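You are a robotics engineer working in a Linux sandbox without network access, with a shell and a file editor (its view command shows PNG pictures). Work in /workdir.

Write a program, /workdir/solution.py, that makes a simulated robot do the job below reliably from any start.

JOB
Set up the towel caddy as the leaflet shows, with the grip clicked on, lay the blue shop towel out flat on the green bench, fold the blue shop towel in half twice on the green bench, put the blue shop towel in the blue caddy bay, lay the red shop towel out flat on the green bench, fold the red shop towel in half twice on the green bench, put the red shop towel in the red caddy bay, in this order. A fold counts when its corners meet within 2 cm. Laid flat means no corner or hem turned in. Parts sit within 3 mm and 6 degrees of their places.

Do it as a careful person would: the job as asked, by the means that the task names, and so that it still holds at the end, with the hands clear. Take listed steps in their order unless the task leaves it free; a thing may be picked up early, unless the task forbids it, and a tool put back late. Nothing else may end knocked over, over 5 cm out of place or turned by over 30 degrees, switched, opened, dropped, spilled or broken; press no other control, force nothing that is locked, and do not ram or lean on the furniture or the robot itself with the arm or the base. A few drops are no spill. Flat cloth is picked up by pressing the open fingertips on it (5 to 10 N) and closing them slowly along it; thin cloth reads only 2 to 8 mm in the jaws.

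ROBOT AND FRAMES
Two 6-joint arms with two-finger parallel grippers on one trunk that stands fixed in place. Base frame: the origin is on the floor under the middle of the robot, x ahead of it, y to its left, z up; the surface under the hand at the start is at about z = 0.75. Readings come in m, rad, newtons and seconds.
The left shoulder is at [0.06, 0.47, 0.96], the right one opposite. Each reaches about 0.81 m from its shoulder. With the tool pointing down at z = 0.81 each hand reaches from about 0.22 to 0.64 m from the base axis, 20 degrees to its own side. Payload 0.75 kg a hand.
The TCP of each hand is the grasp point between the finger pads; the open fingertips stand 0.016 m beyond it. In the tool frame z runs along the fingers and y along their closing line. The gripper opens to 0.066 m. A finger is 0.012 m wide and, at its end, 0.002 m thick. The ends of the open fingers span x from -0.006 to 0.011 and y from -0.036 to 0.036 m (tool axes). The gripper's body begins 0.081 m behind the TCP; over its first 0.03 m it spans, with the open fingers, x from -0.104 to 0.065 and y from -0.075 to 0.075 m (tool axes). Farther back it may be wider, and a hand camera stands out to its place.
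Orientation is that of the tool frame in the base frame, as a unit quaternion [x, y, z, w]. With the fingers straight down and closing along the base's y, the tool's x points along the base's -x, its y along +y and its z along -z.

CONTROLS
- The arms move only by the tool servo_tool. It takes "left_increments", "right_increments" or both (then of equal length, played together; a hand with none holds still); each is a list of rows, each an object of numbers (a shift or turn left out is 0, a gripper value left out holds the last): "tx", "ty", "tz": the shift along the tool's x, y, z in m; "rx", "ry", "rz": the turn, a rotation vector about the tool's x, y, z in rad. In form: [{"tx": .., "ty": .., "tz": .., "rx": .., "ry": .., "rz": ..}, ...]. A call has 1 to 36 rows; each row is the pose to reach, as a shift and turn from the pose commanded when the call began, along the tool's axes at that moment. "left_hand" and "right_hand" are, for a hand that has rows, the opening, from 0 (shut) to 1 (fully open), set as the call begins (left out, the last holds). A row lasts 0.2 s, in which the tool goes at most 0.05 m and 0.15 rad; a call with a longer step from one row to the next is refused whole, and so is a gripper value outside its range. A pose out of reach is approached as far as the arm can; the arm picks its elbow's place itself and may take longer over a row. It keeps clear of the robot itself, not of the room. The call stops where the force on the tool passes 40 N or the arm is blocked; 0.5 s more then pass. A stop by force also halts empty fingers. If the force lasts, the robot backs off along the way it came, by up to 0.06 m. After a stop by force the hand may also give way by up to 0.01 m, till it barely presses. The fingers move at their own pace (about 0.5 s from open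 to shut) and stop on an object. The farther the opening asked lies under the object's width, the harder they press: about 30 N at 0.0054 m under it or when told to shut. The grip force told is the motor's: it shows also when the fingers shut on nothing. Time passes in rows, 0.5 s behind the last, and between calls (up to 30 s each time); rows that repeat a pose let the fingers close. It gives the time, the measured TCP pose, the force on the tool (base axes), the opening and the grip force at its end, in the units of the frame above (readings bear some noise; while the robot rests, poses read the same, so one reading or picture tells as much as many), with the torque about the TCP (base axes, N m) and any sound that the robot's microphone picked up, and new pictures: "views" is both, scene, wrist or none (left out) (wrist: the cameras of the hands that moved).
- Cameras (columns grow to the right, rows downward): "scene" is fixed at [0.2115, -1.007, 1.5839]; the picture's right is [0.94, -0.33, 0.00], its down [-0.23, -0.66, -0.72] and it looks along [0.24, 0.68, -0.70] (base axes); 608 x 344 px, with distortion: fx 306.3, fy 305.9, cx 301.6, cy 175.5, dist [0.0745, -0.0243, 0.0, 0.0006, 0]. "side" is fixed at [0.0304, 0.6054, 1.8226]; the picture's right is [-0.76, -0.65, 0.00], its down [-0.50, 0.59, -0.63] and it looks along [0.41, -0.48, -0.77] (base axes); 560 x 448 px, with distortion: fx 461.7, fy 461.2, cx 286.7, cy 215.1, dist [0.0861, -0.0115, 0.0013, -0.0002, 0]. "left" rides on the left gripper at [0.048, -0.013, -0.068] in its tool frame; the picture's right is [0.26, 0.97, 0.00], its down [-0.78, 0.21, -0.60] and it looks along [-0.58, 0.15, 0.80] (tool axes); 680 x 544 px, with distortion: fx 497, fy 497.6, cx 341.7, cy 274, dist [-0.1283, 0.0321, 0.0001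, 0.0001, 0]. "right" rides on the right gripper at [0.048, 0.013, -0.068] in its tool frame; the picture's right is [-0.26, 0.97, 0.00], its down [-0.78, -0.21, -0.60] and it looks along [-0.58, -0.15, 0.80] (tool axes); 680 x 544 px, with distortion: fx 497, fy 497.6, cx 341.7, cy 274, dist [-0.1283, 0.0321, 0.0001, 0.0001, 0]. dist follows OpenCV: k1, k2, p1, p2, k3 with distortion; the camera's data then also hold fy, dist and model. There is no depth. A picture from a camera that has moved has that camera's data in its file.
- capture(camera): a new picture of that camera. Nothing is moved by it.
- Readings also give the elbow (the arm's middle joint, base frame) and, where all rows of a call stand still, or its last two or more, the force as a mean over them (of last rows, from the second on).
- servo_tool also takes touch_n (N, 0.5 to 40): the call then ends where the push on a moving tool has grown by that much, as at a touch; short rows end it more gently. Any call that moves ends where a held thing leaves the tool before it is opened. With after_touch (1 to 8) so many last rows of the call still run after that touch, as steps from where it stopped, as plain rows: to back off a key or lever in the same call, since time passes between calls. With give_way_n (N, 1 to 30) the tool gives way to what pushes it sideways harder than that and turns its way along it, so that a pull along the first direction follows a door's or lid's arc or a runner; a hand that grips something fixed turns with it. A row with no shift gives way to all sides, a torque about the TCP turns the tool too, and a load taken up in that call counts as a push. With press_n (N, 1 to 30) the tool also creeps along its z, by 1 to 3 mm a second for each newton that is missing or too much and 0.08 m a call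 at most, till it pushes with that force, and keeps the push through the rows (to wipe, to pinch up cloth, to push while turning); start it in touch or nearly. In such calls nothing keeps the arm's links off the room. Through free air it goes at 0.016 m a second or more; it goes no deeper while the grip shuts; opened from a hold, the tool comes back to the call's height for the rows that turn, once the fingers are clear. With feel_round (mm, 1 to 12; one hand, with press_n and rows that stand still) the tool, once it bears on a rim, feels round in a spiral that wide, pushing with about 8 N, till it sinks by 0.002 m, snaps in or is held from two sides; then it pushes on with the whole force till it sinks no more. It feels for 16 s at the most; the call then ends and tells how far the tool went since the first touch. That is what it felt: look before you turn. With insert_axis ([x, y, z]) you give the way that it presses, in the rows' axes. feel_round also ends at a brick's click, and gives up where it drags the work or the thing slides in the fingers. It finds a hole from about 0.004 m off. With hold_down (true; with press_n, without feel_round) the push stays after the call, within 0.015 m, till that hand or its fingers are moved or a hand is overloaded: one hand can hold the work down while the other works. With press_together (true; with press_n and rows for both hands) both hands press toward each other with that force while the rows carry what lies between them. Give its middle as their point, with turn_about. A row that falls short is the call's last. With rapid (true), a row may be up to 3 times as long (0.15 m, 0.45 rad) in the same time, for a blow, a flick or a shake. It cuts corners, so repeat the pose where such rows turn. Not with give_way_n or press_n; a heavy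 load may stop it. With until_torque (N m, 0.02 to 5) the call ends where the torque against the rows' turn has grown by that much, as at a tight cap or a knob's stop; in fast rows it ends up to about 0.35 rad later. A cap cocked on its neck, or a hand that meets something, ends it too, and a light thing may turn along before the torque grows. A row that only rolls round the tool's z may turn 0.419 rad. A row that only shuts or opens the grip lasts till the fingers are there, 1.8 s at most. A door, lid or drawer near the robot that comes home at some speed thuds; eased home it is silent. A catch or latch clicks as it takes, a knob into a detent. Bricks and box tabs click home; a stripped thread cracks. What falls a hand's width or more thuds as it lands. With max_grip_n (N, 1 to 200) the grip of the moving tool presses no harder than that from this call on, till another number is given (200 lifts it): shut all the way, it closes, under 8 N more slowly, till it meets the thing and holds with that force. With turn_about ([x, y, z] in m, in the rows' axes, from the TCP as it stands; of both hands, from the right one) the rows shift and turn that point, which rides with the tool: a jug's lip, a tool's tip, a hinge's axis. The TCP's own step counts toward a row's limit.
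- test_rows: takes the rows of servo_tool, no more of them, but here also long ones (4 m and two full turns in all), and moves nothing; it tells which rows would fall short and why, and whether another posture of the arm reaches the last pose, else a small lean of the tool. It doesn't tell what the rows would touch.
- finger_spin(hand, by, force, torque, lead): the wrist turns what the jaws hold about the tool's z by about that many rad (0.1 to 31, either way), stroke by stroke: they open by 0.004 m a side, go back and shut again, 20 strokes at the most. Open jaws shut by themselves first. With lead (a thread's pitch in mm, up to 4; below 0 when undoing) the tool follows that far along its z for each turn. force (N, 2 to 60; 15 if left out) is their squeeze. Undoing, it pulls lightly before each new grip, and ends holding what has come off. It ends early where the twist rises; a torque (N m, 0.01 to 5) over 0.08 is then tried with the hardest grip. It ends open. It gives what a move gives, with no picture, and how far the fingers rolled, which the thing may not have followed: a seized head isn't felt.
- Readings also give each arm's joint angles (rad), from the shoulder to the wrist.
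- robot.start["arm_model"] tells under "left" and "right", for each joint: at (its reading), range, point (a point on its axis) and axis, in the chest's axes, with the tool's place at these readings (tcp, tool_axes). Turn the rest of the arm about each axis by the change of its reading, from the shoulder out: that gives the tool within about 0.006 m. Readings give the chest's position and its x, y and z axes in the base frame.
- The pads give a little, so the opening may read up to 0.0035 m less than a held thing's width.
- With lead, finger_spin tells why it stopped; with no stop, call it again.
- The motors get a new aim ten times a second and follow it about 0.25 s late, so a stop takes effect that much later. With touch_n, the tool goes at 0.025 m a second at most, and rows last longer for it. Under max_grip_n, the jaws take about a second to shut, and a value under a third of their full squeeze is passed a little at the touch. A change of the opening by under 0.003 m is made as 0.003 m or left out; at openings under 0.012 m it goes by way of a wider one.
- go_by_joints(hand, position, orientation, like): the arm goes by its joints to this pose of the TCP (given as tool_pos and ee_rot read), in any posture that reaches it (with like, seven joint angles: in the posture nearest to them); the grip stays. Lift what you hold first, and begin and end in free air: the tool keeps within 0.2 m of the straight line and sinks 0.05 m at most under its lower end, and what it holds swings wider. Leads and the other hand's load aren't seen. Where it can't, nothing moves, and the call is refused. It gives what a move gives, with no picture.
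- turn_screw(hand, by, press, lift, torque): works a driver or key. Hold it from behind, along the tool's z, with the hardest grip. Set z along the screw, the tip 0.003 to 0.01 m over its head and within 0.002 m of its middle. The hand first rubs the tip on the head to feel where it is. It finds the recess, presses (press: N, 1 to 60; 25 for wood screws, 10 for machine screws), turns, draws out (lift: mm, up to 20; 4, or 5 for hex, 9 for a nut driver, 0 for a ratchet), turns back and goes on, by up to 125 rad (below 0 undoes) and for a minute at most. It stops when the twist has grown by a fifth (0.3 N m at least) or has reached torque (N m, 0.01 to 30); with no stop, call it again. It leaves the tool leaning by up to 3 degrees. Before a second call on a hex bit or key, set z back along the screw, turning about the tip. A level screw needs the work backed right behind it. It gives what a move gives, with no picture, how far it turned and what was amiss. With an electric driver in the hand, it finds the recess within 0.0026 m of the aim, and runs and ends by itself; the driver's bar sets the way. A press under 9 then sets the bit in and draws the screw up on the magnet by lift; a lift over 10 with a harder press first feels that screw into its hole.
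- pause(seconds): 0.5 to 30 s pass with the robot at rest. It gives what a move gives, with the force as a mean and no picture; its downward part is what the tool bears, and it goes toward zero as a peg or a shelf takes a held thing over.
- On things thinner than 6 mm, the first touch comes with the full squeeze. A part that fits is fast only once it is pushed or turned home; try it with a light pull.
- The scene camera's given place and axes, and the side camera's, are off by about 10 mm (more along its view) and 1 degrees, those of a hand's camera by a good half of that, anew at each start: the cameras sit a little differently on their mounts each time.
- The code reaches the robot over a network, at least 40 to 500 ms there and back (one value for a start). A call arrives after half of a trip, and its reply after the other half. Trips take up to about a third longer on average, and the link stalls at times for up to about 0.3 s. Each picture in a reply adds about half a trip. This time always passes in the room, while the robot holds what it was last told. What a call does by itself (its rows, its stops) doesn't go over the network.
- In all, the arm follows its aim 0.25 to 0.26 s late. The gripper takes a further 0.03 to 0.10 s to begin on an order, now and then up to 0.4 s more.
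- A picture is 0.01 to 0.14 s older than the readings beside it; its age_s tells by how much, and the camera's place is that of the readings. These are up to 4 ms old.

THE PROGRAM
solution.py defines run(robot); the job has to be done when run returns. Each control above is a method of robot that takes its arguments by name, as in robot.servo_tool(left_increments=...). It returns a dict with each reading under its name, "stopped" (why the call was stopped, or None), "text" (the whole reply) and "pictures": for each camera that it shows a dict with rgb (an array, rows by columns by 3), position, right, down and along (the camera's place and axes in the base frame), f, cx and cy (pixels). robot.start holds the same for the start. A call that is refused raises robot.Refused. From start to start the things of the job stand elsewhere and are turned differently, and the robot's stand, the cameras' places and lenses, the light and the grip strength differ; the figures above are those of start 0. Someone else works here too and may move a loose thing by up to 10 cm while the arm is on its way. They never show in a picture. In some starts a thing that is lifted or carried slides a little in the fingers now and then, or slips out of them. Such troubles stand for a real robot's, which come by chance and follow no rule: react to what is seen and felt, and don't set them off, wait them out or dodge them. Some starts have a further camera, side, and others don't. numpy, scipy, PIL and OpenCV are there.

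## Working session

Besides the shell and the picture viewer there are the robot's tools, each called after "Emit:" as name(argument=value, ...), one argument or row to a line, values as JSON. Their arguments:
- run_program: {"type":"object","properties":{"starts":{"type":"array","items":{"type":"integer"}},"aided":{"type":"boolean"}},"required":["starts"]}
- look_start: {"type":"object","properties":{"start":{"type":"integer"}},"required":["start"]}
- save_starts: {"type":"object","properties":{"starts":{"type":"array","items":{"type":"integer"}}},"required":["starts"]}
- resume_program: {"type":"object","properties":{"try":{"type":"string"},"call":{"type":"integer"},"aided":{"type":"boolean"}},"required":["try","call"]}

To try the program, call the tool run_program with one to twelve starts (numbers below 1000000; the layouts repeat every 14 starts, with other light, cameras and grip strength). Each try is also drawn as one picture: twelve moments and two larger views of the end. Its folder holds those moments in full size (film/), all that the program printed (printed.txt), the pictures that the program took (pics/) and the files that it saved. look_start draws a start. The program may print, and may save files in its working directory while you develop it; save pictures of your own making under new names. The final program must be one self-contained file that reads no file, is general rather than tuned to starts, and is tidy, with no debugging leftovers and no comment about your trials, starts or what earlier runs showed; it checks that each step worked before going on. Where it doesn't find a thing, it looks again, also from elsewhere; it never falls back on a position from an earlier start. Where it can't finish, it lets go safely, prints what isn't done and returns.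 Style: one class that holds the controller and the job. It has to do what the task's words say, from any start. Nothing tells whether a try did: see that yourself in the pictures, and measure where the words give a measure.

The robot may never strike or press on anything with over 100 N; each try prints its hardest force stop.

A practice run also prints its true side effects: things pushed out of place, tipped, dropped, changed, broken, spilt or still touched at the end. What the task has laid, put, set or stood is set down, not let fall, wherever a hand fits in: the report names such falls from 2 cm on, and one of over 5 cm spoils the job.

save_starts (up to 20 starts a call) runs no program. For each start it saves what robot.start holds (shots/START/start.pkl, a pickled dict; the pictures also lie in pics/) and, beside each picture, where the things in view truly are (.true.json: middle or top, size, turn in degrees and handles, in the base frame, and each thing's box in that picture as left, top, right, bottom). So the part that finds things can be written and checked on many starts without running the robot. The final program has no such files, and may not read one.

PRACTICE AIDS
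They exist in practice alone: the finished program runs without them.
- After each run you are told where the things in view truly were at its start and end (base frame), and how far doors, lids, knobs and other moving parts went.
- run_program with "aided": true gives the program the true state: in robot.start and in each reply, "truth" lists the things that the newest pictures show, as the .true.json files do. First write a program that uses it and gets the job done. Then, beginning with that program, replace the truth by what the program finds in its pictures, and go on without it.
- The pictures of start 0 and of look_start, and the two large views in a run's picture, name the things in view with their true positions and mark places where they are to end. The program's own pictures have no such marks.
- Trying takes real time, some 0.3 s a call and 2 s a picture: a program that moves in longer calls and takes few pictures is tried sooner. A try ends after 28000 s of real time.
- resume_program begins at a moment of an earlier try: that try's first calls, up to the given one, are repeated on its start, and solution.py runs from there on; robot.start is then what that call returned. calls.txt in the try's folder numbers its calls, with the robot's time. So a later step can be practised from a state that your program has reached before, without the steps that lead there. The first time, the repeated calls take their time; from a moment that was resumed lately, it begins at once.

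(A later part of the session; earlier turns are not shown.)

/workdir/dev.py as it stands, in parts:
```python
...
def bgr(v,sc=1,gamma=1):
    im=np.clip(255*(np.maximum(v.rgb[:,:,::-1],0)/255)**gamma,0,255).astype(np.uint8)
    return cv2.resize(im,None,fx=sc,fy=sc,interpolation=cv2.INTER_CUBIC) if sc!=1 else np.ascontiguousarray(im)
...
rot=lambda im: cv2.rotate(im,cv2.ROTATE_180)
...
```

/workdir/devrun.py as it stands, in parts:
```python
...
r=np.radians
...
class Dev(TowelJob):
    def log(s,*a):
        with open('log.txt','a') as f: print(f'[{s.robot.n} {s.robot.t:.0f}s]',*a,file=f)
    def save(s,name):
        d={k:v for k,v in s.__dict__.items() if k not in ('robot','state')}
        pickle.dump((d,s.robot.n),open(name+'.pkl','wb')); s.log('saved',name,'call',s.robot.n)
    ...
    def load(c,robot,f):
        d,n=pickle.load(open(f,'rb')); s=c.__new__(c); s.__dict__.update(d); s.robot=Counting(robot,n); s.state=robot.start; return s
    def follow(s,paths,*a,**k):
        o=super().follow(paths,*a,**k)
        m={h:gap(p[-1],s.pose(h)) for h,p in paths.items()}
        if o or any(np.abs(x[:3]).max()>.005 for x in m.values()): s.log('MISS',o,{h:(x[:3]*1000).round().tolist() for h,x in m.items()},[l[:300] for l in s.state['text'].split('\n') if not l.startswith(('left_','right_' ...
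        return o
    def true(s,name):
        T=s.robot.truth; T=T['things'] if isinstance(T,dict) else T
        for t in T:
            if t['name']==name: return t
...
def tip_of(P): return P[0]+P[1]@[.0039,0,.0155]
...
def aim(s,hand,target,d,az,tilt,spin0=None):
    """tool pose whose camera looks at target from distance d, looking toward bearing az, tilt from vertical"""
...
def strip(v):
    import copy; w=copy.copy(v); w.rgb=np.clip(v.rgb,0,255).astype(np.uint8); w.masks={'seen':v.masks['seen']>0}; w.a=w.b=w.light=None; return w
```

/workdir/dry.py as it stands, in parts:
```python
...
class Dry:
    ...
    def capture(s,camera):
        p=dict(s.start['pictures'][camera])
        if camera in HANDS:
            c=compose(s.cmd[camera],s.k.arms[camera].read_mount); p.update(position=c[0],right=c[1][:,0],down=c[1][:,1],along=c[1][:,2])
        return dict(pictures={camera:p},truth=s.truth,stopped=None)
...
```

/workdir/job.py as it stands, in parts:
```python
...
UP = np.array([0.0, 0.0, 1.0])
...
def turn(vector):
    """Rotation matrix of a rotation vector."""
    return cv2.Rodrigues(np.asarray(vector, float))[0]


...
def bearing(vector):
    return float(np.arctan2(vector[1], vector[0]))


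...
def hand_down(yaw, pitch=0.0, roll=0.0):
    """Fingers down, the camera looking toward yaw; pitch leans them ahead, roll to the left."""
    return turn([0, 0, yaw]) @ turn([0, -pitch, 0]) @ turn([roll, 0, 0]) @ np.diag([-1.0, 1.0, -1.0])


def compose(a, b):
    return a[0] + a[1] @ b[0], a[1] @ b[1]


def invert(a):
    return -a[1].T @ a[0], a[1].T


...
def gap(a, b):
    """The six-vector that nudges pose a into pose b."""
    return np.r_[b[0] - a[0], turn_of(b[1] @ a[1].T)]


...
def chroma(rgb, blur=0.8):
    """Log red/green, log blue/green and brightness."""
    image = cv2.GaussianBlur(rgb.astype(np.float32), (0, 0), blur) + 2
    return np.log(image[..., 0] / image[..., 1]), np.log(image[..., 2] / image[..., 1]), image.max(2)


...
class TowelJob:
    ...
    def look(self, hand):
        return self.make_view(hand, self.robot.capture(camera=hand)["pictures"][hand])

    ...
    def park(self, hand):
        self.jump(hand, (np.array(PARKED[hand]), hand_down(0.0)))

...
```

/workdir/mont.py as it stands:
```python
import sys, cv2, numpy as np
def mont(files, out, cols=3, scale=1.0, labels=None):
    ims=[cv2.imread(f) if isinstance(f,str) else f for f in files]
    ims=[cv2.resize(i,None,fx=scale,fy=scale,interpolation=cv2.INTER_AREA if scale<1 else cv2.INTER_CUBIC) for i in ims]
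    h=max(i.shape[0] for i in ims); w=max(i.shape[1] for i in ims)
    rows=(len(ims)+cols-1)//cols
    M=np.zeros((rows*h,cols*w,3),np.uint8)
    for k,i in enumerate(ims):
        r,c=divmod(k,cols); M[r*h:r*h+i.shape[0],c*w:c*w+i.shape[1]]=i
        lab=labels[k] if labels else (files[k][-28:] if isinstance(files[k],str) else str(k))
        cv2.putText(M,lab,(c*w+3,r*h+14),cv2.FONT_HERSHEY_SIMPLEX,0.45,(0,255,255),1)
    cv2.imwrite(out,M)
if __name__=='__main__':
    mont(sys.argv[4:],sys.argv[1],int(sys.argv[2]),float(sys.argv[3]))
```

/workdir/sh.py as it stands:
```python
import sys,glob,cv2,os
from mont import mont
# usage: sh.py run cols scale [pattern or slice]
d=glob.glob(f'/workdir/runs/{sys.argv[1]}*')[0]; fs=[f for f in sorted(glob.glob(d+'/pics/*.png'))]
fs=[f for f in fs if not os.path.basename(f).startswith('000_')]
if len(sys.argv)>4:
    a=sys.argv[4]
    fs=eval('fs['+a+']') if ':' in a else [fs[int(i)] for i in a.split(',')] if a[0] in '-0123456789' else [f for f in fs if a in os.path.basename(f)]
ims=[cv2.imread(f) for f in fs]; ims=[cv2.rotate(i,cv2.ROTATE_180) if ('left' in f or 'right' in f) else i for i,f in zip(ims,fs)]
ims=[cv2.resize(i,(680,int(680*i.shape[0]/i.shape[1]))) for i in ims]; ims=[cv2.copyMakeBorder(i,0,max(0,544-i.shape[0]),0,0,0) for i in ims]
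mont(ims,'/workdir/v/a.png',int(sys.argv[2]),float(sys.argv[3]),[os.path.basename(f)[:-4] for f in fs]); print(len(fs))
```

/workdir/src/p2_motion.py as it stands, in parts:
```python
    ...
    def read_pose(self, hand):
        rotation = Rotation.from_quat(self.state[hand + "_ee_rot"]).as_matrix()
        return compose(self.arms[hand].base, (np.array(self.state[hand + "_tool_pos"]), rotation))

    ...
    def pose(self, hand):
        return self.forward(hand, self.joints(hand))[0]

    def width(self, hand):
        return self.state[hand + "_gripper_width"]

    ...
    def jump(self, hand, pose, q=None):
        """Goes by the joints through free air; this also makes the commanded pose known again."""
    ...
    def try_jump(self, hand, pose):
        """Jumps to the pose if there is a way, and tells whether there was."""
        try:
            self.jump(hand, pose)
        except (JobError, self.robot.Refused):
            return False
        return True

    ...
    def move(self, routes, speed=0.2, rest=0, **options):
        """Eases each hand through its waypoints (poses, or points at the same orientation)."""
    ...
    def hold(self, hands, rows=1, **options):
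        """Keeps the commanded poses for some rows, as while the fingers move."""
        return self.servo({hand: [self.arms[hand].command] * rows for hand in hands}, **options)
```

Emit:
run_program(
  starts=[11],
)

```text
start 11: the program ran to its end; ended at 24 s after 114 calls; force stops 0; side effects: none; picture: runs/021_start11/film.png
truly, at the start (base frame, m): towel caddy middle [0.396, -0.402, 0.772], turned -87.0 degrees; caddy divider middle [0.586, -0.394, 0.792], turned -87.0 degrees; blue name clip middle [0.258, -0.408, 0.776], turned -87.0 degrees; red name clip middle [0.354, -0.404, 0.776], turned -87.0 degrees; divider grip middle [0.446, -0.4, 0.769], turned -87.0 degrees; blue shop towel middle [0.297, 0.231, 0.768], its own corners [[0.32, 0.31, 0.751], [0.263, 0.245, 0.751], [0.245, 0.111, 0.751], [0.38, 0.222, 0.751]], 24% lying open; green bench top [0.52, -0.05, 0.75], turned -90.0 degrees; blue caddy bay top [0.296, -0.406, 0.756], turned -87.0 degrees; red shop towel middle [0.499, 0.257, 0.767], its own corners [[0.396, 0.22, 0.752], [0.456, 0.223, 0.751], [0.594, 0.3, 0.751], [0.478, 0.359, 0.751]], 28% lying open; red caddy bay top [0.49, -0.398, 0.756], turned -87.0 degrees; towel caddy leaflet middle [0.745, -0.37, 0.883], turned -87.0 degrees
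truly, at the end (base frame, m): towel caddy middle [0.396, -0.402, 0.772], turned -87.0 degrees; caddy divider middle [0.586, -0.394, 0.792], turned -87.0 degrees; blue name clip middle [0.258, -0.408, 0.776], turned -87.0 degrees; red name clip middle [0.354, -0.404, 0.776], turned -87.0 degrees; divider grip middle [0.446, -0.4, 0.769], turned -87.0 degrees; blue shop towel middle [0.297, 0.231, 0.768], its own corners [[0.32, 0.31, 0.751], [0.263, 0.245, 0.751], [0.245, 0.111, 0.751], [0.38, 0.222, 0.751]], 24% lying open; green bench top [0.52, -0.05, 0.75], turned -90.0 degrees; blue caddy bay top [0.296, -0.406, 0.756], turned -87.0 degrees; red shop towel middle [0.499, 0.257, 0.767], its own corners [[0.396, 0.22, 0.752], [0.456, 0.223, 0.751], [0.594, 0.3, 0.751], [0.478, 0.359, 0.751]], 28% lying open; red caddy bay top [0.49, -0.398, 0.756], turned -87.0 degrees; mug middle [0.39, -0.77, 0.972], turned -120.0 degrees; mug middle [0.57, -0.75, 0.972], turned -160.0 degrees
```

```bash
cd /workdir; cat runs/021_start11/log.txt; python3 - <<'EOF'
import pickle
for st in range(14):
    s=pickle.load(open(f'shots/{st}/start.pkl','rb')); print(st,s['chest position'],s['chest axes'][0],s['arm_model']['right']['point'][1])
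EOF
```

```text
[2 4s] -0.355 0.79 0.195b 0.230b 0.230b 0.230b 0.230b 0.230b 0.230b 0.225b 0.225b 0.215b 0.185b 0.190b 0.230b 0.235b
[2 4s] -0.355 0.805 0.190b 0.225b 0.225b 0.230b 0.230b 0.230b 0.230b 0.220b 0.220b 0.215b 0.185b 0.185b 0.225b 0.230b
[2 4s] -0.355 0.83 0.185b 0.215b 0.215b 0.215b 0.215b 0.215b 0.215b 0.210b 0.210b 0.210b 0.185b 0.190b 0.215b 0.215b
[2 4s] -0.355 0.87 0.160b 0.135? 0.135? 0.170b 0.135? 0.135? 0.165b 0.135? 0.135? 0.135? 0.155b 0.155b 0.145b 0.135?
[2 4s] -0.415 0.79 0.215b 0.235b 0.235b 0.240b 0.230b 0.230b 0.240b 0.225b 0.225b 0.220b 0.185b 0.190b 0.235b 0.235b
[2 4s] -0.415 0.805 0.205b 0.235b 0.235b 0.235b 0.230b 0.230b 0.240b 0.220b 0.220b 0.215b 0.185b 0.185b 0.230b 0.230b
[2 4s] -0.415 0.83 0.190b 0.220b 0.220b 0.225b 0.215b 0.215b 0.225b 0.215b 0.215b 0.210b 0.185b 0.190b 0.215b 0.225b
[2 4s] -0.415 0.87 0.175b 0.205b 0.205b 0.210b 0.200b 0.200b 0.210b 0.200b 0.200b 0.200b 0.175b 0.180b 0.205b 0.205b
0 [0.0, -0.0001, 0.9599] [1.0, -0.0004, 0.0] [0.06, -0.47, 0.0]
1 [0.0001, -0.0001, 0.9601] [1.0, 0.0, 0.0] [0.06, -0.47, 0.0]
2 [-0.0, -0.0, 0.96] [1.0, -0.0004, 0.0] [0.06, -0.47, 0.0]
3 [-0.0001, 0.0001, 0.9602] [1.0, -0.0004, 0.0] [0.06, -0.47, 0.0]
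4 [0.0002, -0.0001, 0.96] [1.0, 0.0, 0.0] [0.06, -0.47, 0.0]
5 [0.0001, -0.0001, 0.96] [1.0, -0.0004, 0.0] [0.06, -0.47, 0.0]
6 [-0.0002, -0.0001, 0.9601] [1.0, -0.0004, 0.0] [0.06, -0.47, 0.0]
7 [0.0003, -0.0, 0.96] [1.0, 0.0, 0.0] [0.06, -0.47, 0.0]
8 [0.0001, 0.0002, 0.9602] [1.0, 0.0, 0.0] [0.06, -0.47, 0.0]
9 [-0.0001, -0.0, 0.9599] [1.0, -0.0004, 0.0] [0.06, -0.47, 0.0]
10 [-0.0, 0.0002, 0.9602] [1.0, 0.0, 0.0] [0.06, -0.47, 0.0]
11 [-0.0, 0.0001, 0.9599] [1.0, -0.0004, 0.0] [0.06, -0.47, 0.0]
12 [0.0, 0.0001, 0.9599] [1.0, -0.0004, 0.0] [0.06, -0.47, 0.0]
13 [-0.0, -0.0, 0.9601] [1.0, 0.0, 0.0] [0.06, -0.47, 0.0]
```

```bash
cd /workdir
cat >> devrun.py <<'EOF'
def txt(s): return [l[:200] for l in s.state['text'].split('\n') if l and not l.startswith(('left_','right_','chest','time_s'))]
def cp(s,u,v,z,yaw=0,pitch=0):
    R=hand_down(r(yaw),r(pitch)); return compose(s.caddy,(np.array([u,v,z])/1000-R@[.0039,0,.0155],R))
def where(s,h='right'): return (tip_of(compose(invert(s.caddy),s.pose(h)))*1000).round(1)
def tr(s,*names):
    s.robot.capture(camera='side')
    for n in names:
        t=s.true(n); c=s.true('towel caddy'); s.log(n,t and ((np.array(t['centre'])-[*c['centre'][:2],.75])@turn([0,0,r(c['yaw']+90)])*1000,t['yaw']-c['yaw'],t['tilt'],t['foot_top_z']),c['centre'],c['yaw'])
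EOF
cat > solution.py <<'EOF'
import sys; sys.path.insert(0,'/workdir')
from devrun import *
@guarded
def run(robot):
    s=Dev.load(robot,'/workdir/runs/009_start0/cal.pkl'); h='right'; V={}
    def pic(n,hand=h): v=s.look(hand); V[n]=(strip(v),None,compose(invert(s.caddy),v.camera)); pickle.dump(V,open('views.pkl','wb'))
    def st(n): s.log(n,where(s),s.width(h),s.state[h+'_contact_force'],txt(s))
    def pick(u,z,yaw,pitch,w,n):
        s.jump(h,cp(s,u,0,130,yaw,pitch)); s.move({h:cp(s,u,0,z+40,yaw,pitch)},grip={h:w/66}); pic(n+'_hover')
        s.move({h:cp(s,u,0,z,yaw,pitch)},speed=.08,rest=1); st('down'); s.hold([h],1,grip={h:0}); st('shut')
    def push(P,F,n=3):
        for f in F: s.follow({h:[P]*n},forces={h:-f*UP}); st(f'push{f}')
    pick(190,56,90,0,24,'div'); s.move({h:cp(s,190,0,105,90)},speed=.08); st('up')
    s.move({h:cp(s,0,0,99,90)},speed=.1,rest=1); st('hover'); pic('div_held')
    s.jump('left',aim(s,'left',compose(s.caddy,(np.array([0,.09,.05]),np.eye(3)))[0],.25,r(-60),r(60)) or aim(s,'left',compose(s.caddy,(np.array([0,.09,.05]),np.eye(3)))[0],.36,r(-70),r(60))); pic('div_left','left'); s.park('left')
    s.move({h:cp(s,0,0,91,90)},speed=.02,rest=1); st('in'); s.move({h:cp(s,0,0,56,90)},speed=.05,rest=1); st('down'); push(cp(s,0,0,56,90),[5])
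    s.hold([h],1,grip={h:.4}); s.move({h:cp(s,0,0,130,90)}); tr(s,'caddy divider')
    pick(50,16,90,0,36,'grip'); s.move({h:[cp(s,50,0,95,90),cp(s,0,0,92,90)]},speed=.1,rest=1); st('hover'); pic('grip_held')
    s.move({h:cp(s,0,0,83,90)},speed=.02,rest=1); st('in'); push(cp(s,0,0,76,90),[0,5,10,15,20]); pic('grip_on')
    s.hold([h],1,grip={h:.55}); s.move({h:cp(s,0,0,140,90)}); tr(s,'caddy divider','divider grip'); s.save('grip')
    for n,u0,u1,pitch in (('red',-42,203,10),('blue',-138,-203,-20)):
        pick(u0,34,0,pitch,66,n); s.move({h:[cp(s,u0,0,130 if n=='red' else 80,0,pitch),cp(s,u1,0,130 if n=='red' else 80,0,pitch),cp(s,u1,0,68,0,pitch)]},speed=.12,rest=1); st('hover'); pic(n+'_held')
        s.move({h:cp(s,u1,0,57,0,pitch)},speed=.02,rest=1); st('in'); s.move({h:cp(s,u1,0,48,0,pitch)},speed=.02,rest=1); st('in2'); push(cp(s,u1,0,48,0,pitch),[5])
        s.hold([h],1,grip={h:1}); s.move({h:cp(s,u1,0,90,0,pitch)}); tr(s,n+' name clip'); pic(n+'_set')
        s.hold([h],1,grip={h:0}); s.move({h:cp(s,u1,0,64,0,pitch)}); push(cp(s,u1,0,54,0,pitch),[0,5,10,15]); s.move({h:cp(s,u1,0,130,0,pitch)}); tr(s,n+' name clip')
EOF
python3 dry.py; tail -3 /tmp/dry/log.txt
```

```text
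dry done 97.00000000000004
[115 96s] push15 [-196.3    0.6   54.7] 0.002 [0.1, -0.8, -0.3] []
[116 97s] MISS None {'right': [6.0, 2.0, 7.0]} ['']
[117 97s] blue name clip (array([-137.3638,   -0.419 ,   26.    ]), 0.0, 0, [0.756, 0.796]) [0.417, -0.388, 0.772] -86.0
```

Emit:
resume_program(
  try="009_start0",
  call=39,
  aided=true,
)

```text
start 0: the program ran to its end; ended at 195 s after 83 calls; force stops 5, the hardest at 46 N; side effects: none; picture: runs/022_start0/film.png
truly, at the start (base frame, m): towel caddy middle [0.417, -0.388, 0.772], turned -86.0 degrees; caddy divider middle [0.607, -0.374, 0.792], turned -86.0 degrees; blue name clip middle [0.28, -0.398, 0.776], turned -86.0 degrees; red name clip middle [0.375, -0.391, 0.776], turned -86.0 degrees; divider grip middle [0.467, -0.384, 0.769], turned -86.0 degrees; blue shop towel middle [0.297, 0.231, 0.768], its own corners [[0.32, 0.31, 0.751], [0.263, 0.245, 0.751], [0.245, 0.111, 0.751], [0.38, 0.222, 0.751]], 24% lying open; green bench top [0.52, -0.05, 0.75], turned -90.0 degrees; blue caddy bay top [0.318, -0.395, 0.756], turned -86.0 degrees; red shop towel middle [0.499, 0.257, 0.767], its own corners [[0.396, 0.22, 0.752], [0.456, 0.223, 0.751], [0.594, 0.3, 0.751], [0.478, 0.359, 0.751]], 28% lying open; red caddy bay top [0.511, -0.381, 0.756], turned -86.0 degrees
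truly, at the end (base frame, m): towel caddy middle [0.419, -0.386, 0.772], turned -86.0 degrees; caddy divider middle [0.429, -0.387, 0.776], turned -56.0 degrees; blue name clip middle [0.217, -0.402, 0.785], turned -86.0 degrees; red name clip middle [0.621, -0.372, 0.785], turned -86.0 degrees; divider grip middle [0.587, -0.405, 0.766], turned -107.0 degrees; blue shop towel middle [0.297, 0.231, 0.768], its own corners [[0.32, 0.31, 0.751], [0.263, 0.245, 0.751], [0.245, 0.111, 0.751], [0.38, 0.222, 0.751]], 24% lying open; green bench top [0.52, -0.05, 0.75], turned -90.0 degrees; blue caddy bay top [0.319, -0.394, 0.756], turned -86.0 degrees; red shop towel middle [0.499, 0.257, 0.767], its own corners [[0.396, 0.22, 0.752], [0.456, 0.223, 0.751], [0.594, 0.3, 0.751], [0.478, 0.359, 0.751]], 28% lying open; red caddy bay top [0.512, -0.379, 0.756], turned -86.0 degrees; mug middle [0.39, -0.77, 0.972], turned -120.0 degrees
```

```bash
cd /workdir; cat runs/022_start0/log.txt | cut -c1-330; python3 sh.py 022 4 0.58 "t."
```

```text
[43 79s] down [190.3  -0.6  57. ] 0.0238 [4.6, 1.1, 4.5] ["right joints allow a turn about the tool's z of: [4.363, -1.571]"]
[44 81s] shut [189.4  -0.6  55. ] 0.007 [14.9, 2.6, 8.1] ["right joints allow a turn about the tool's z of: [4.363, -1.571]"]
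[45 82s] up [188.9   1.5 103.3] 0.007 [1.0, 0.5, -9.2] ["right joints allow a turn about the tool's z of: [4.363, -1.571]"]
[46 86s] hover [ 0.  -0.1 97.4] 0.007 [15.6, 2.7, -4.5] ["right joints allow a turn about the tool's z of: [4.363, -1.571]"]
[51 94s] in [ 0.5 -1.5 92.3] 0.007 [-0.9, -0.7, 8.2] ["right joints allow a turn about the tool's z of: [4.363, -1.571]"]
[52 96s] MISS None {'right': [6.0, -1.0, 16.0]} ["right joints allow a turn about the tool's z of: [4.363, -1.571]"]
[52 96s] down [ 6.3 -1.  72.4] 0.0072 [-8.7, -4.3, 35.2] ["right joints allow a turn about the tool's z of: [4.363, -1.571]"]
[53 97s] MISS None {'right': [6.0, -0.0, 13.0]} ["right joints allow a turn about the tool's z of: [4.363, -1.571]"]
[53 97s] push5 [ 6.  -0.6 68.8] 0.0072 [-4.2, -3.3, 35.1] ["right joints allow a turn about the tool's z of: [4.363, -1.571]"]
[56 100s] caddy divider (array([ 0.1395,  1.9951, 61.    ]), 1.0, 13, [0.756, 0.867]) [0.42, -0.386, 0.772] -86.0
[60 106s] down [50.2  0.9 15.1] 0.0361 [2.6, 0.0, 5.2] ["right joints allow a turn about the tool's z of: [4.363, -1.571]"]
[61 107s] shut [50.   1.1 14.9] 0.0192 [-3.0, -1.0, 7.0] ["right joints allow a turn about the tool's z of: [4.363, -1.571]"]
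[62 110s] hover [ 0.7 -1.6 91.5] 0.0192 [14.6, 2.9, -3.9] ["right joints allow a turn about the tool's z of: [4.363, -1.571]"]
[64 112s] in [-0.6 -0.  82.2] 0.0192 [1.8, -0.7, 6.4] ["right joints allow a turn about the tool's z of: [4.363, -1.571]"]
[65 114s] push0 [-1.4  0.1 75.2] 0.0192 [-0.3, -0.3, 6.0] ["right joints allow a turn about the tool's z of: [4.363, -1.571]"]
[66 115s] push5 [-0.2 -0.  75.1] 0.0192 [-1.5, -1.1, -4.1] ["right joints allow a turn about the tool's z of: [4.363, -1.571]"]
[67 117s] push10 [ 0.1 -0.6 75.2] 0.0192 [2.8, 2.3, 1.1] ["right joints allow a turn about the tool's z of: [4.363, -1.571]"]
[68 118s] push15 [-3.2 -1.2 72.6] 0.0192 [2.2, 1.3, 5.8] ["right joints allow a turn about the tool's z of: [4.363, -1.571]"]
[69 120s] MISS None {'right': [-7.0, -2.0, -10.0]} ["right joints allow a turn about the tool's z of: [4.363, -1.571]"]
[69 120s] push20 [-7.1 -1.1 66. ] 0.0192 [-2.8, -2.2, 3.2] ["right joints allow a turn about the tool's z of: [4.363, -1.571]"]
[73 124s] caddy divider (array([-9.9756,  0.6976, 43.    ]), 14.0, 69, [0.756, 0.829]) [0.42, -0.386, 0.772] -86.0
[73 124s] divider grip (array([166.2654, -30.6728,  16.    ]), -21.0, 90, [0.756, 0.776]) [0.42, -0.386, 0.772] -86.0
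[73 124s] saved grip call 73
[77 130s] down [-42.3   0.4  34.3] 0.066 [3.7, 0.2, 7.3] ["right joints allow a turn about the tool's z of: [2.793, -3.316]"]
[78 132s] shut [-42.4   0.4  34.1] 0.049 [-2.2, -1.6, 6.6] ["right joints allow a turn about the tool's z of: [2.793, -3.316]"]
[79 137s] hover [203.8  -1.   69.1] 0.049 [5.2, 1.1, 5.0] ["right joints allow a turn about the tool's z of: [2.793, -3.142]"]
[81 140s] in [203.1  -0.9  57.8] 0.049 [4.5, -0.6, 6.0] ["right joints allow a turn about the tool's z of: [2.793, -3.142]"]
[82 141s] in2 [203.2  -0.6  50.7] 0.049 [3.4, 0.3, 8.0] ["right joints allow a turn about the tool's z of: [2.793, -3.142]"]
[83 143s] push5 [203.4  -0.5  50.5] 0.049 [-16.5, -4.1, 12.6] ["right joints allow a turn about the tool's z of: [2.793, -3.142]"]
[86 146s] red name clip (array([203.4123,  -1.1922,  39.    ]), 0.0, 9, [0.765, 0.813]) [0.419, -0.386, 0.772] -86.0
[90 152s] push0 [203.    0.4  56.4] 0.0 [-19.7, -4.3, 4.7] ["right joints allow a turn about the tool's z of: [2.793, -3.142]"]
[91 153s] push5 [203.5   0.4  56. ] 0.0 [-5.6, -0.3, 13.8] ["right joints allow a turn about the tool's z of: [2.793, -3.142]"]
[92 154s] push10 [203.5   0.5  55.8] 0.0 [1.2, 0.9, 23.3] ["right joints allow a turn about the tool's z of: [2.793, -3.142]"]
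[93 156s] push15 [202.5   0.6  55.4] 0.0 [-6.8, -1.8, 27.1] ["right joints allow a turn about the tool's z of: [2.793, -3.142]"]
[95 158s] red name clip (array([202.4845,  -0.1249,  35.    ]), 0.0, 0, [0.765, 0.805]) [0.419, -0.386, 0.772] -86.0
[99 164s] down [-137.7   -0.2   32.7] 0.066 [2.9, 0.4, 6.4] ["right joints allow a turn about the tool's z of: [2.793, -3.142]"]
[100 166s] shut [-138.1   -0.2   32.4] 0.049 [3.6, -1.0, 7.9] ["right joints allow a turn about the tool's z of: [2.793, -3.142]"]
[101 168s] hover [-202.4    0.3   69.5] 0.049 [1.8, 0.0, 6.9] ["right joints allow a turn about the tool's z of: [2.793, -3.142]"]
[103 171s] MISS None {'right': [2.0, 1.0, 5.0]} ["right joints allow a turn about the tool's z of: [2.793, -3.142]"]
[103 171s] in [-200.9    0.5   62.4] 0.049 [2.6, -1.1, 37.5] ["right joints allow a turn about the tool's z of: [2.793, -3.142]"]
[104 173s] MISS stopped in row 4 (right hand): the force on the tool passed its limit at 40 N (the readings are from after the stop); the commanded pose is now the measured one {'right': [4.0, 1.0, 13.0]} ["right joints allow a turn about the tool's z of: [2.793, -3.142]", 'stops so far: 1, the hardest at 40 N', 'stopped in row 
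[104 173s] in2 [-198.5    0.8   61. ] 0.049 [1.7, 1.0, -4.0] ["right joints allow a turn about the tool's z of: [2.793, -3.142]", 'stops so far: 1, the hardest at 40 N', 'stopped in row 4 (right hand): the force on the tool passed its limit at 40 N (the readings are from after the stop); the commanded pose is now the measured on
[106 175s] MISS stopped in row 3 (right hand): the force on the tool passed its limit at 46 N (the readings are from after the stop); the commanded pose is now the measured one {'right': [8.0, 1.0, 11.0]} ["right joints allow a turn about the tool's z of: [2.793, -3.142]", 'stops so far: 2, the hardest at 46 N', 'stopped in row 
[106 175s] push5 [-195.     0.5   58.3] 0.049 [4.0, 0.3, -4.7] ["right joints allow a turn about the tool's z of: [2.793, -3.142]", 'stops so far: 2, the hardest at 46 N', 'stopped in row 3 (right hand): the force on the tool passed its limit at 46 N (the readings are from after the stop); the commanded pose is now the measured 
[110 180s] blue name clip (array([-197.6362,   -2.219 ,   52.    ]), 0.0, 18, [0.781, 0.824]) [0.419, -0.386, 0.772] -86.0
[113 184s] MISS stopped in row 2 (right hand): the force on the tool passed its limit at 40 N (the readings are from after the stop); the commanded pose is now the measured one {'right': [1.0, 1.0, 5.0]} ["right joints allow a turn about the tool's z of: [2.793, -3.142]", 'stops so far: 3, the hardest at 46 N', 'stopped in row 2
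[115 186s] push0 [-200.9    1.1   57.1] 0.0 [0.4, -0.4, 23.5] ["right joints allow a turn about the tool's z of: [2.793, -3.142]", 'stops so far: 3, the hardest at 46 N']
[116 188s] push5 [-199.7    0.9   56.7] 0.0 [3.5, 1.3, 33.8] ["right joints allow a turn about the tool's z of: [2.793, -3.142]", 'stops so far: 3, the hardest at 46 N']
[117 189s] MISS stopped in row 3 (right hand): the force on the tool passed its limit at 40 N (the readings are from after the stop); the commanded pose is now the measured one {'right': [4.0, 1.0, 3.0]} ["right joints allow a turn about the tool's z of: [2.793, -3.142]", 'stops so far: 4, the hardest at 46 N', 'stopped in row 3
[117 189s] push10 [-199.1    1.    57. ] 0.0 [2.4, 2.3, 5.8] ["right joints allow a turn about the tool's z of: [2.793, -3.142]", 'stops so far: 4, the hardest at 46 N', 'stopped in row 3 (right hand): the force on the tool passed its limit at 40 N (the readings are from after the stop); the commanded pose is now the measured on
[119 192s] MISS stopped in row 3 (right hand): the force on the tool passed its limit at 40 N (the readings are from after the stop); the commanded pose is now the measured one {'right': [3.0, 1.0, 3.0]} ["right joints allow a turn about the tool's z of: [2.793, -3.142]", 'stops so far: 5, the hardest at 46 N', 'stopped in row 3
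[119 192s] push15 [-199.2    1.1   56.9] 0.0 [1.3, 3.0, 6.0] ["right joints allow a turn about the tool's z of: [2.793, -3.142]", 'stops so far: 5, the hardest at 46 N', 'stopped in row 3 (right hand): the force on the tool passed its limit at 40 N (the readings are from after the stop); the commanded pose is now the measured on
[122 194s] blue name clip (array([-202.624 ,   -1.8702,   35.    ]), 0.0, 0, [0.765, 0.805]) [0.419, -0.386, 0.772] -86.0
12
```

View /workdir/v/a.png

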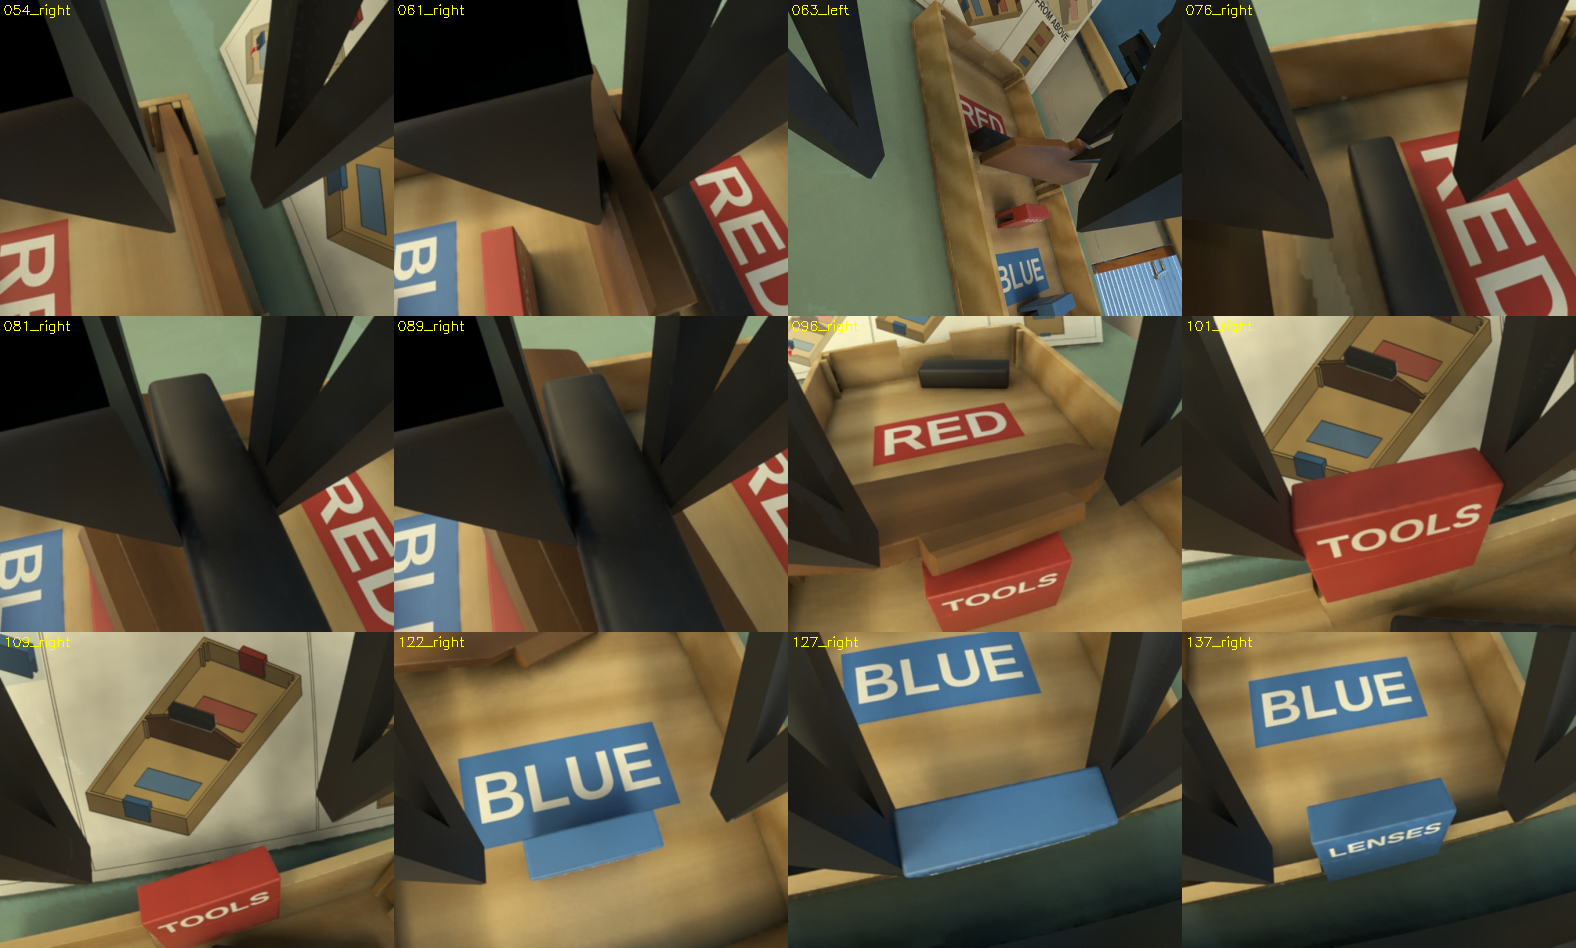

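```bash
cd /workdir; sed -i "s/not l.startswith(('left_','right_','chest','time_s'))/not l.startswith(('left','right','chest','time_s','stops so'))/" devrun.py
cat > solution.py <<'EOF'
import sys; sys.path.insert(0,'/workdir')
from devrun import *
@guarded
def run(robot):
    s=Dev.load(robot,'/workdir/runs/022_start0/grip.pkl'); h='right'; V={}; yaw=bearing(s.caddy[1][:,0])
    def pic(n,hand=h): v=s.look(hand); V[n]=(strip(v),None,compose(invert(s.caddy),v.camera)); pickle.dump(V,open('views.pkl','wb'))
    def st(n): s.log(n,where(s),s.width(h),s.state[h+'_contact_force'],'cmd-read',(gap(s.read_pose(h),s.arms[h].command)*1000).round(1),txt(s))
    s.hold([h],1,grip={h:1})
    for n,t,d,az,tilt in [('a',(.17,-.03,.015),.17,160,35),('b',(.17,-.03,.015),.2,200,30),('c',(0,0,.02),.33,0,5),('d',(0,0,.02),.33,90,25)]:
        P=aim(s,h,compose(s.caddy,(np.array(t),np.eye(3)))[0],d,yaw+r(az),r(tilt))
        if P and s.try_jump(h,(P[0]+[0,0,.05],P[1])) and s.try_jump(h,P): pic(n)
    for u,pitch in ((-100,-20),(100,10)):
        s.jump(h,cp(s,u,-50,120,0,pitch)); s.move({h:cp(s,u,-50,16,0,pitch)},grip={h:0}); st('hover')
        s.follow({h:[cp(s,u,-50,z,0,pitch) for z in np.arange(15,-4,-1.)]},touch_n=4); st('touch')
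        s.hold([h],2); st('hold'); s.arms[h].lost=True
        s.move({h:cp(s,u,-50,14,0,pitch)}); st('up')
        ax=(s.arms[h].command[1].T@-UP).tolist()
        try: s.follow({h:[cp(s,u,-50,14,0,pitch)]*10},press_n=3,insert_axis=ax); st('press')
        except robot.Refused as e: s.log(e); s.follow({h:[cp(s,u,-50,14,0,pitch)]*10},press_n=3); st('press')
        s.hold([h],2); st('hold')
        s.follow({h:[cp(s,u+k*.5,-50,14,0,pitch) for k in range(10)]},press_n=3); st('slide')
        s.hold([h],2); st('hold'); s.arms[h].lost=True; s.move({h:cp(s,u,-50,120,0,pitch)})
EOF
python3 dry.py
```

```text
dry done 57.400000000000006
```

Emit:
resume_program(
  try="022_start0",
  call=73,
)

```text
start 0: the program ran to its end; ended at 179 s after 31 calls; force stops 0; side effects: none; picture: runs/023_start0/film.png
truly, at the start (base frame, m): towel caddy middle [0.417, -0.388, 0.772], turned -86.0 degrees; caddy divider middle [0.607, -0.374, 0.792], turned -86.0 degrees; blue name clip middle [0.28, -0.398, 0.776], turned -86.0 degrees; red name clip middle [0.375, -0.391, 0.776], turned -86.0 degrees; divider grip middle [0.467, -0.384, 0.769], turned -86.0 degrees; blue shop towel middle [0.297, 0.231, 0.768], its own corners [[0.32, 0.31, 0.751], [0.263, 0.245, 0.751], [0.245, 0.111, 0.751], [0.38, 0.222, 0.751]], 24% lying open; green bench top [0.52, -0.05, 0.75], turned -90.0 degrees; blue caddy bay top [0.318, -0.395, 0.756], turned -86.0 degrees; red shop towel middle [0.499, 0.257, 0.767], its own corners [[0.396, 0.22, 0.752], [0.456, 0.223, 0.751], [0.594, 0.3, 0.751], [0.478, 0.359, 0.751]], 28% lying open; red caddy bay top [0.511, -0.381, 0.756], turned -86.0 degrees
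truly, at the end (base frame, m): towel caddy middle [0.421, -0.386, 0.772], turned -86.0 degrees; caddy divider middle [0.411, -0.386, 0.792], turned -72.0 degrees; blue name clip middle [0.284, -0.397, 0.776], turned -86.0 degrees; red name clip middle [0.379, -0.389, 0.776], turned -86.0 degrees; divider grip middle [0.589, -0.405, 0.766], turned -107.0 degrees; blue shop towel middle [0.297, 0.231, 0.768], its own corners [[0.32, 0.31, 0.751], [0.263, 0.245, 0.751], [0.245, 0.111, 0.751], [0.38, 0.222, 0.751]], 24% lying open; green bench top [0.52, -0.05, 0.75], turned -90.0 degrees; blue caddy bay top [0.322, -0.394, 0.756], turned -86.0 degrees; red shop towel middle [0.499, 0.257, 0.767], its own corners [[0.396, 0.22, 0.752], [0.456, 0.223, 0.751], [0.594, 0.3, 0.751], [0.478, 0.359, 0.751]], 28% lying open; red caddy bay top [0.515, -0.379, 0.756], turned -86.0 degrees; towel caddy leaflet middle [0.759, -0.38, 0.883], turned -90.0 degrees; mug middle [0.57, -0.75, 0.972], turned -160.0 degrees; mug middle [0.39, -0.77, 0.972], turned -120.0 degrees
```

```bash
cd /workdir; cat runs/023_start0/log.txt | grep -v MISS| cut -c1-420; python3 sh.py 023 4 0.58 "t."
```

```text
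[82 142s] hover [-99.4 -47.9  17.6] 0.0 [4.1, 1.1, 5.9] cmd-read [-1.  -1.  -2.8 -0.3  1.  -2.6] []
[83 143s] touch [-100.8  -50.    13.5] 0.0 [5.1, -0.5, -1.6] cmd-read [  7.3  -0.1 -16.2   3.  -22.1   6.2] ["stopped in row 4 (right hand): the force on the tool changed by as much as was asked; the commanded pose now lies on the row's line, as far along as the tool got"]
[84 145s] hold [-101.   -49.9   13.5] 0.0 [4.7, -0.7, -2.1] cmd-read [  7.5  -0.2 -16.2   3.  -22.1   6.2] []
[86 147s] up [-100.4  -50.5   13.5] 0.0 [9.3, 1.7, -8.4] cmd-read [  6.3   0.8   9.5   4.7 -39.    1.8] []
[87 150s] press [-93.8 -49.8  10.7] 0.0 [3.7, 0.6, 3.1] cmd-read [ 0.2  0.2 11.9 -0.5 -4.6 -1.1] []
[88 151s] hold [-94.1 -49.7  10.5] 0.0 [3.7, 0.5, 2.7] cmd-read [ 0.5  0.2 12.1 -0.5 -4.6 -1.1] []
[89 154s] slide [-93.7 -49.8   8.7] 0.0 [-12.7, -2.5, 14.8] cmd-read [ 3.   0.5  6.3  3.1 -4.9  3.9] []
[90 155s] hold [-93.7 -49.8   8.7] 0.0 [-12.5, -1.7, 15.0] cmd-read [ 3.   0.5  6.3  3.1 -4.9  3.9] []
[94 161s] hover [ 99.6 -49.7  15.5] 0.0 [2.0, 1.3, 4.8] cmd-read [ 0.9  0.8  1.8 -0.6 -9.3 -4.2] []
[95 164s] touch [ 99.1 -49.7   7.6] 0.0 [-5.9, -0.8, -0.1] cmd-read [ 1.6  1.1 -9.5 -1.6 -9.1 -3.3] ["stopped in row 11 (right hand): the force on the tool changed by as much as was asked; the commanded pose now lies on the row's line, as far along as the tool got"]
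[96 166s] hold [ 99.2 -49.7   7.7] 0.0 [-4.3, 0.4, -0.7] cmd-read [ 1.5  1.1 -9.6 -1.6 -9.1 -3.3] []
[98 168s] up [100.1 -50.8  14.3] 0.0 [-0.3, 0.0, -8.1] cmd-read [ 11.4   1.7  23.5   5.3 -56.5   1.1] []
[99 171s] press [106.3 -49.9  11.8] 0.0 [3.3, -0.1, 4.9] cmd-read [ 1.3  1.5 22.   2.2 -6.2  2.1] []
[100 172s] hold [105.9 -49.9  11.3] 0.0 [2.6, -0.1, 5.3] cmd-read [ 1.7  1.5 22.5  2.2 -6.2  2.1] []
[101 175s] slide [106.6 -49.6   7.7] 0.0 [-14.7, -0.2, 12.7] cmd-read [ 3.5 -1.3 11.4  1.5  5.1 -5.6] []
[102 176s] hold [106.7 -49.7   7.6] 0.0 [-14.5, -0.7, 12.2] cmd-read [ 3.4 -1.2 11.5  1.6  3.1 -5.6] []
2
```

View /workdir/v/a.png

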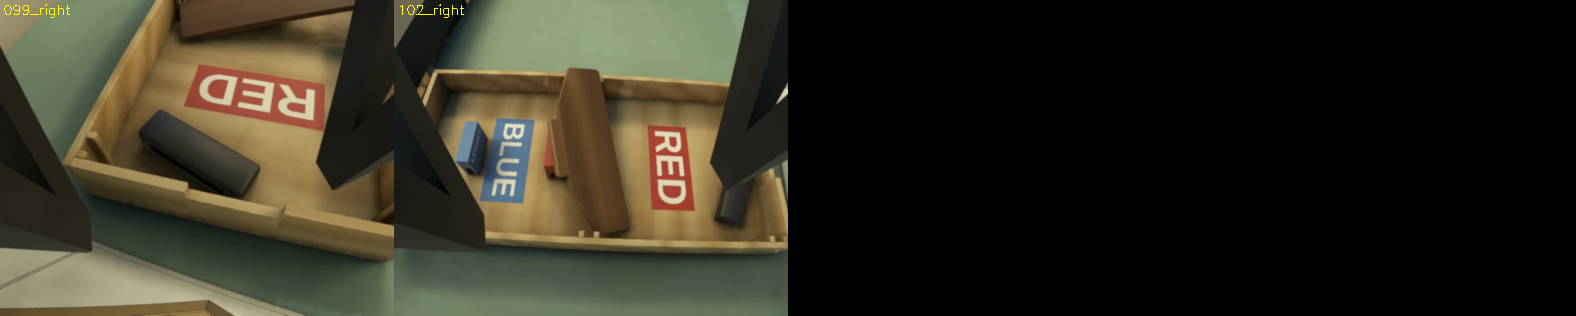

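```bash
cd /workdir
cat > t1.py <<'EOF'
from dev import *
V=pickle.load(open('runs/022_start0/views.pkl','rb')); V2=pickle.load(open('runs/023_start0/views.pkl','rb')); V0=pickle.load(open('runs/020_start0/views.pkl','rb'))
I=[];J=[];K=[]
for v in (V['div_hover'][0],V['div_held'][0],V2['d'][0],V0['div'][0],V0['far'][0]):
    a,b,l=chroma(v.rgb); I.append(rot(bgr(v,1,.7))); J.append(rot(cv2.applyColorMap(np.clip(a/.8*255,0,255).astype(np.uint8),cv2.COLORMAP_TURBO))); K.append(rot(cv2.applyColorMap(np.clip((a+.6*b+.3)/.6*255,0,255).astype(np.uint8),cv2.COLORMAP_TURBO)))
mont(I+J+K,'v/a.png',5,.47)
v=V2['b'][0] if 'b' in V2 else V2['a'][0]; cv2.imwrite('v/b.png',cv2.resize(rot(bgr(v,1,.4))[200:460,250:600],None,fx=3,fy=3,interpolation=cv2.INTER_CUBIC))
EOF
python3 t1.py
```

```text
(no output)
```

View /workdir/v/a.png

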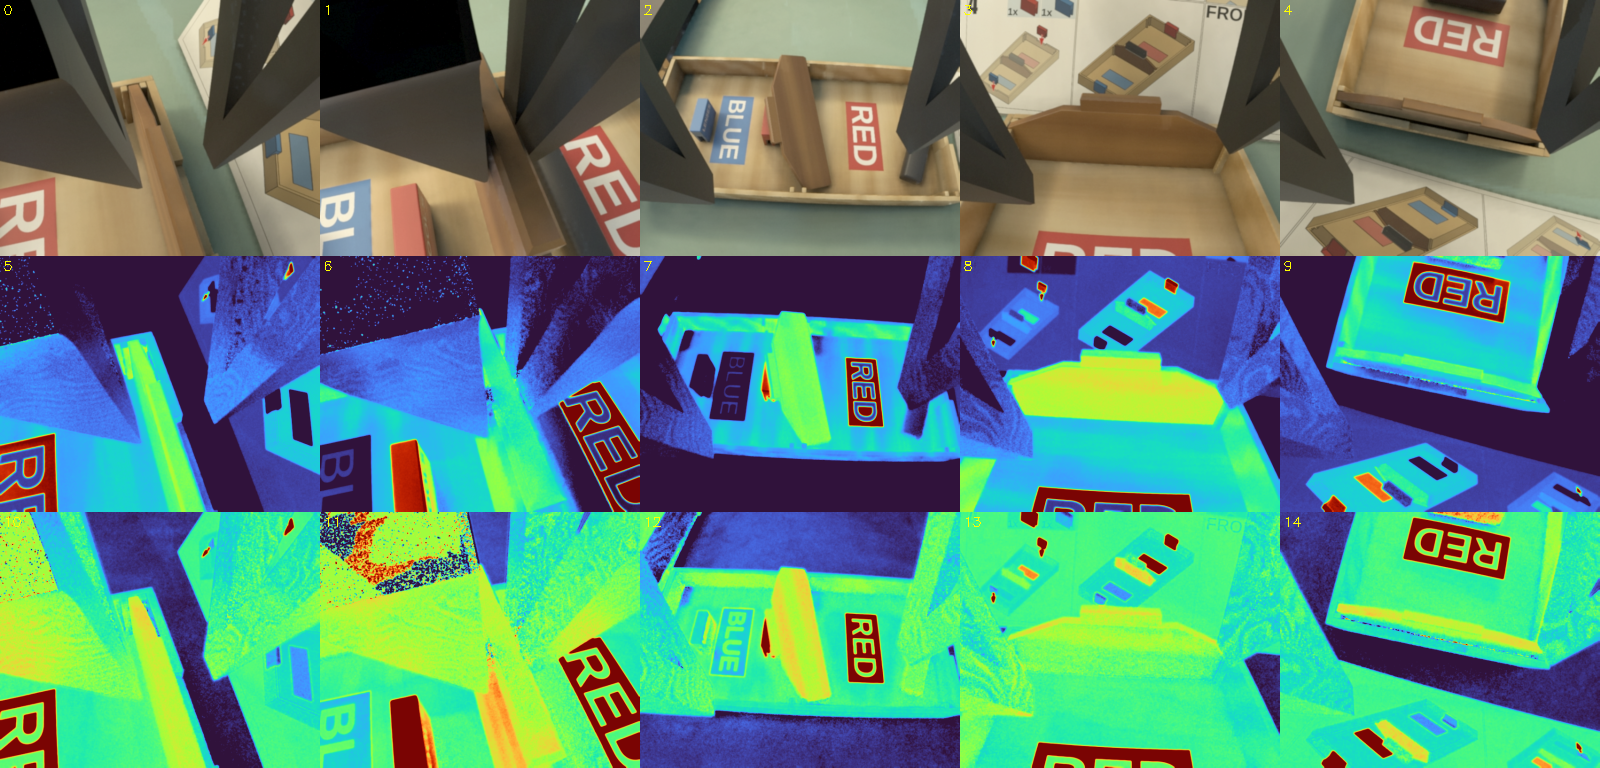

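View /workdir/v/b.png

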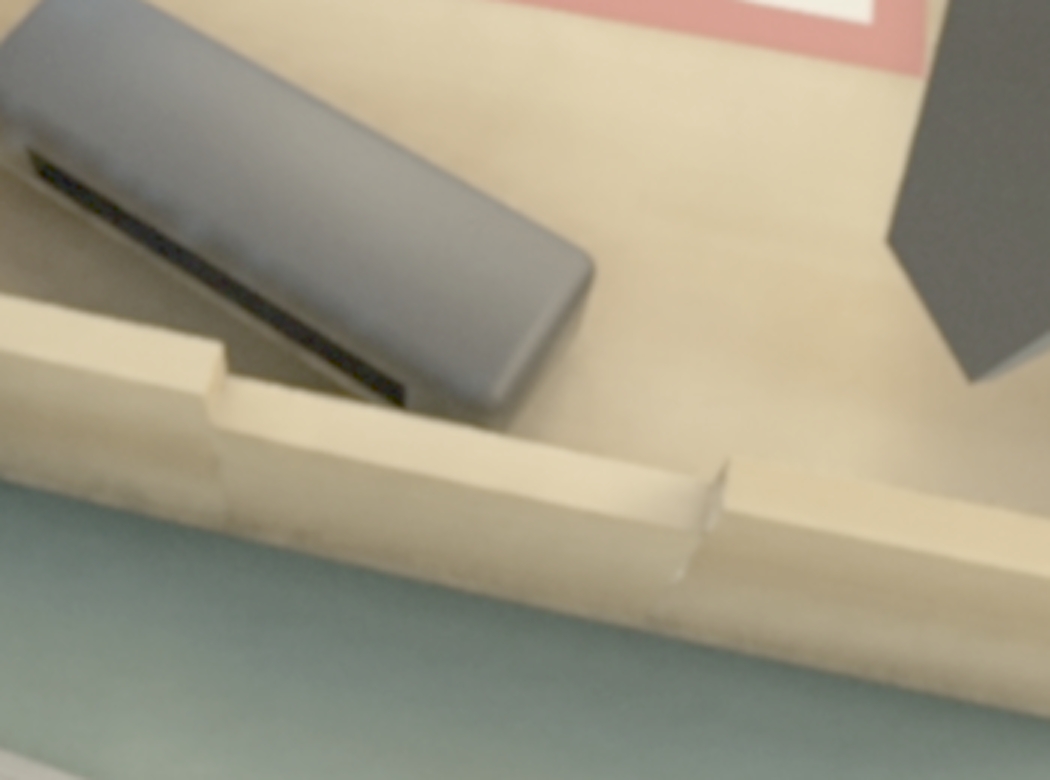

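```bash
cd /workdir; cat > t1.py <<'EOF'
from dev import *
np.set_printoptions(precision=2)
V=pickle.load(open('runs/022_start0/views.pkl','rb')); V2=pickle.load(open('runs/023_start0/views.pkl','rb')); V0=pickle.load(open('runs/020_start0/views.pkl','rb'))
I=[];J=[]
for v in (V['grip_hover'][0],V['grip_held'][0],V2['d'][0],V0['grip'][0],V0['slotLtop'][0]):
    a,b,l=chroma(v.rgb); I.append(rot(bgr(v,1,.7))); m=(np.abs(a-.03)<.17)&(b>-.36)&(b<.14)&(a+b>-.25)&(l<125)
    J.append(rot(np.dstack([m*255,(l<62)*160,v.masks['seen']*100]).astype(np.uint8)))
mont(I+J,'v/a.png',5,.47)
EOF
python3 t1.py
```

```text
(no output)
```

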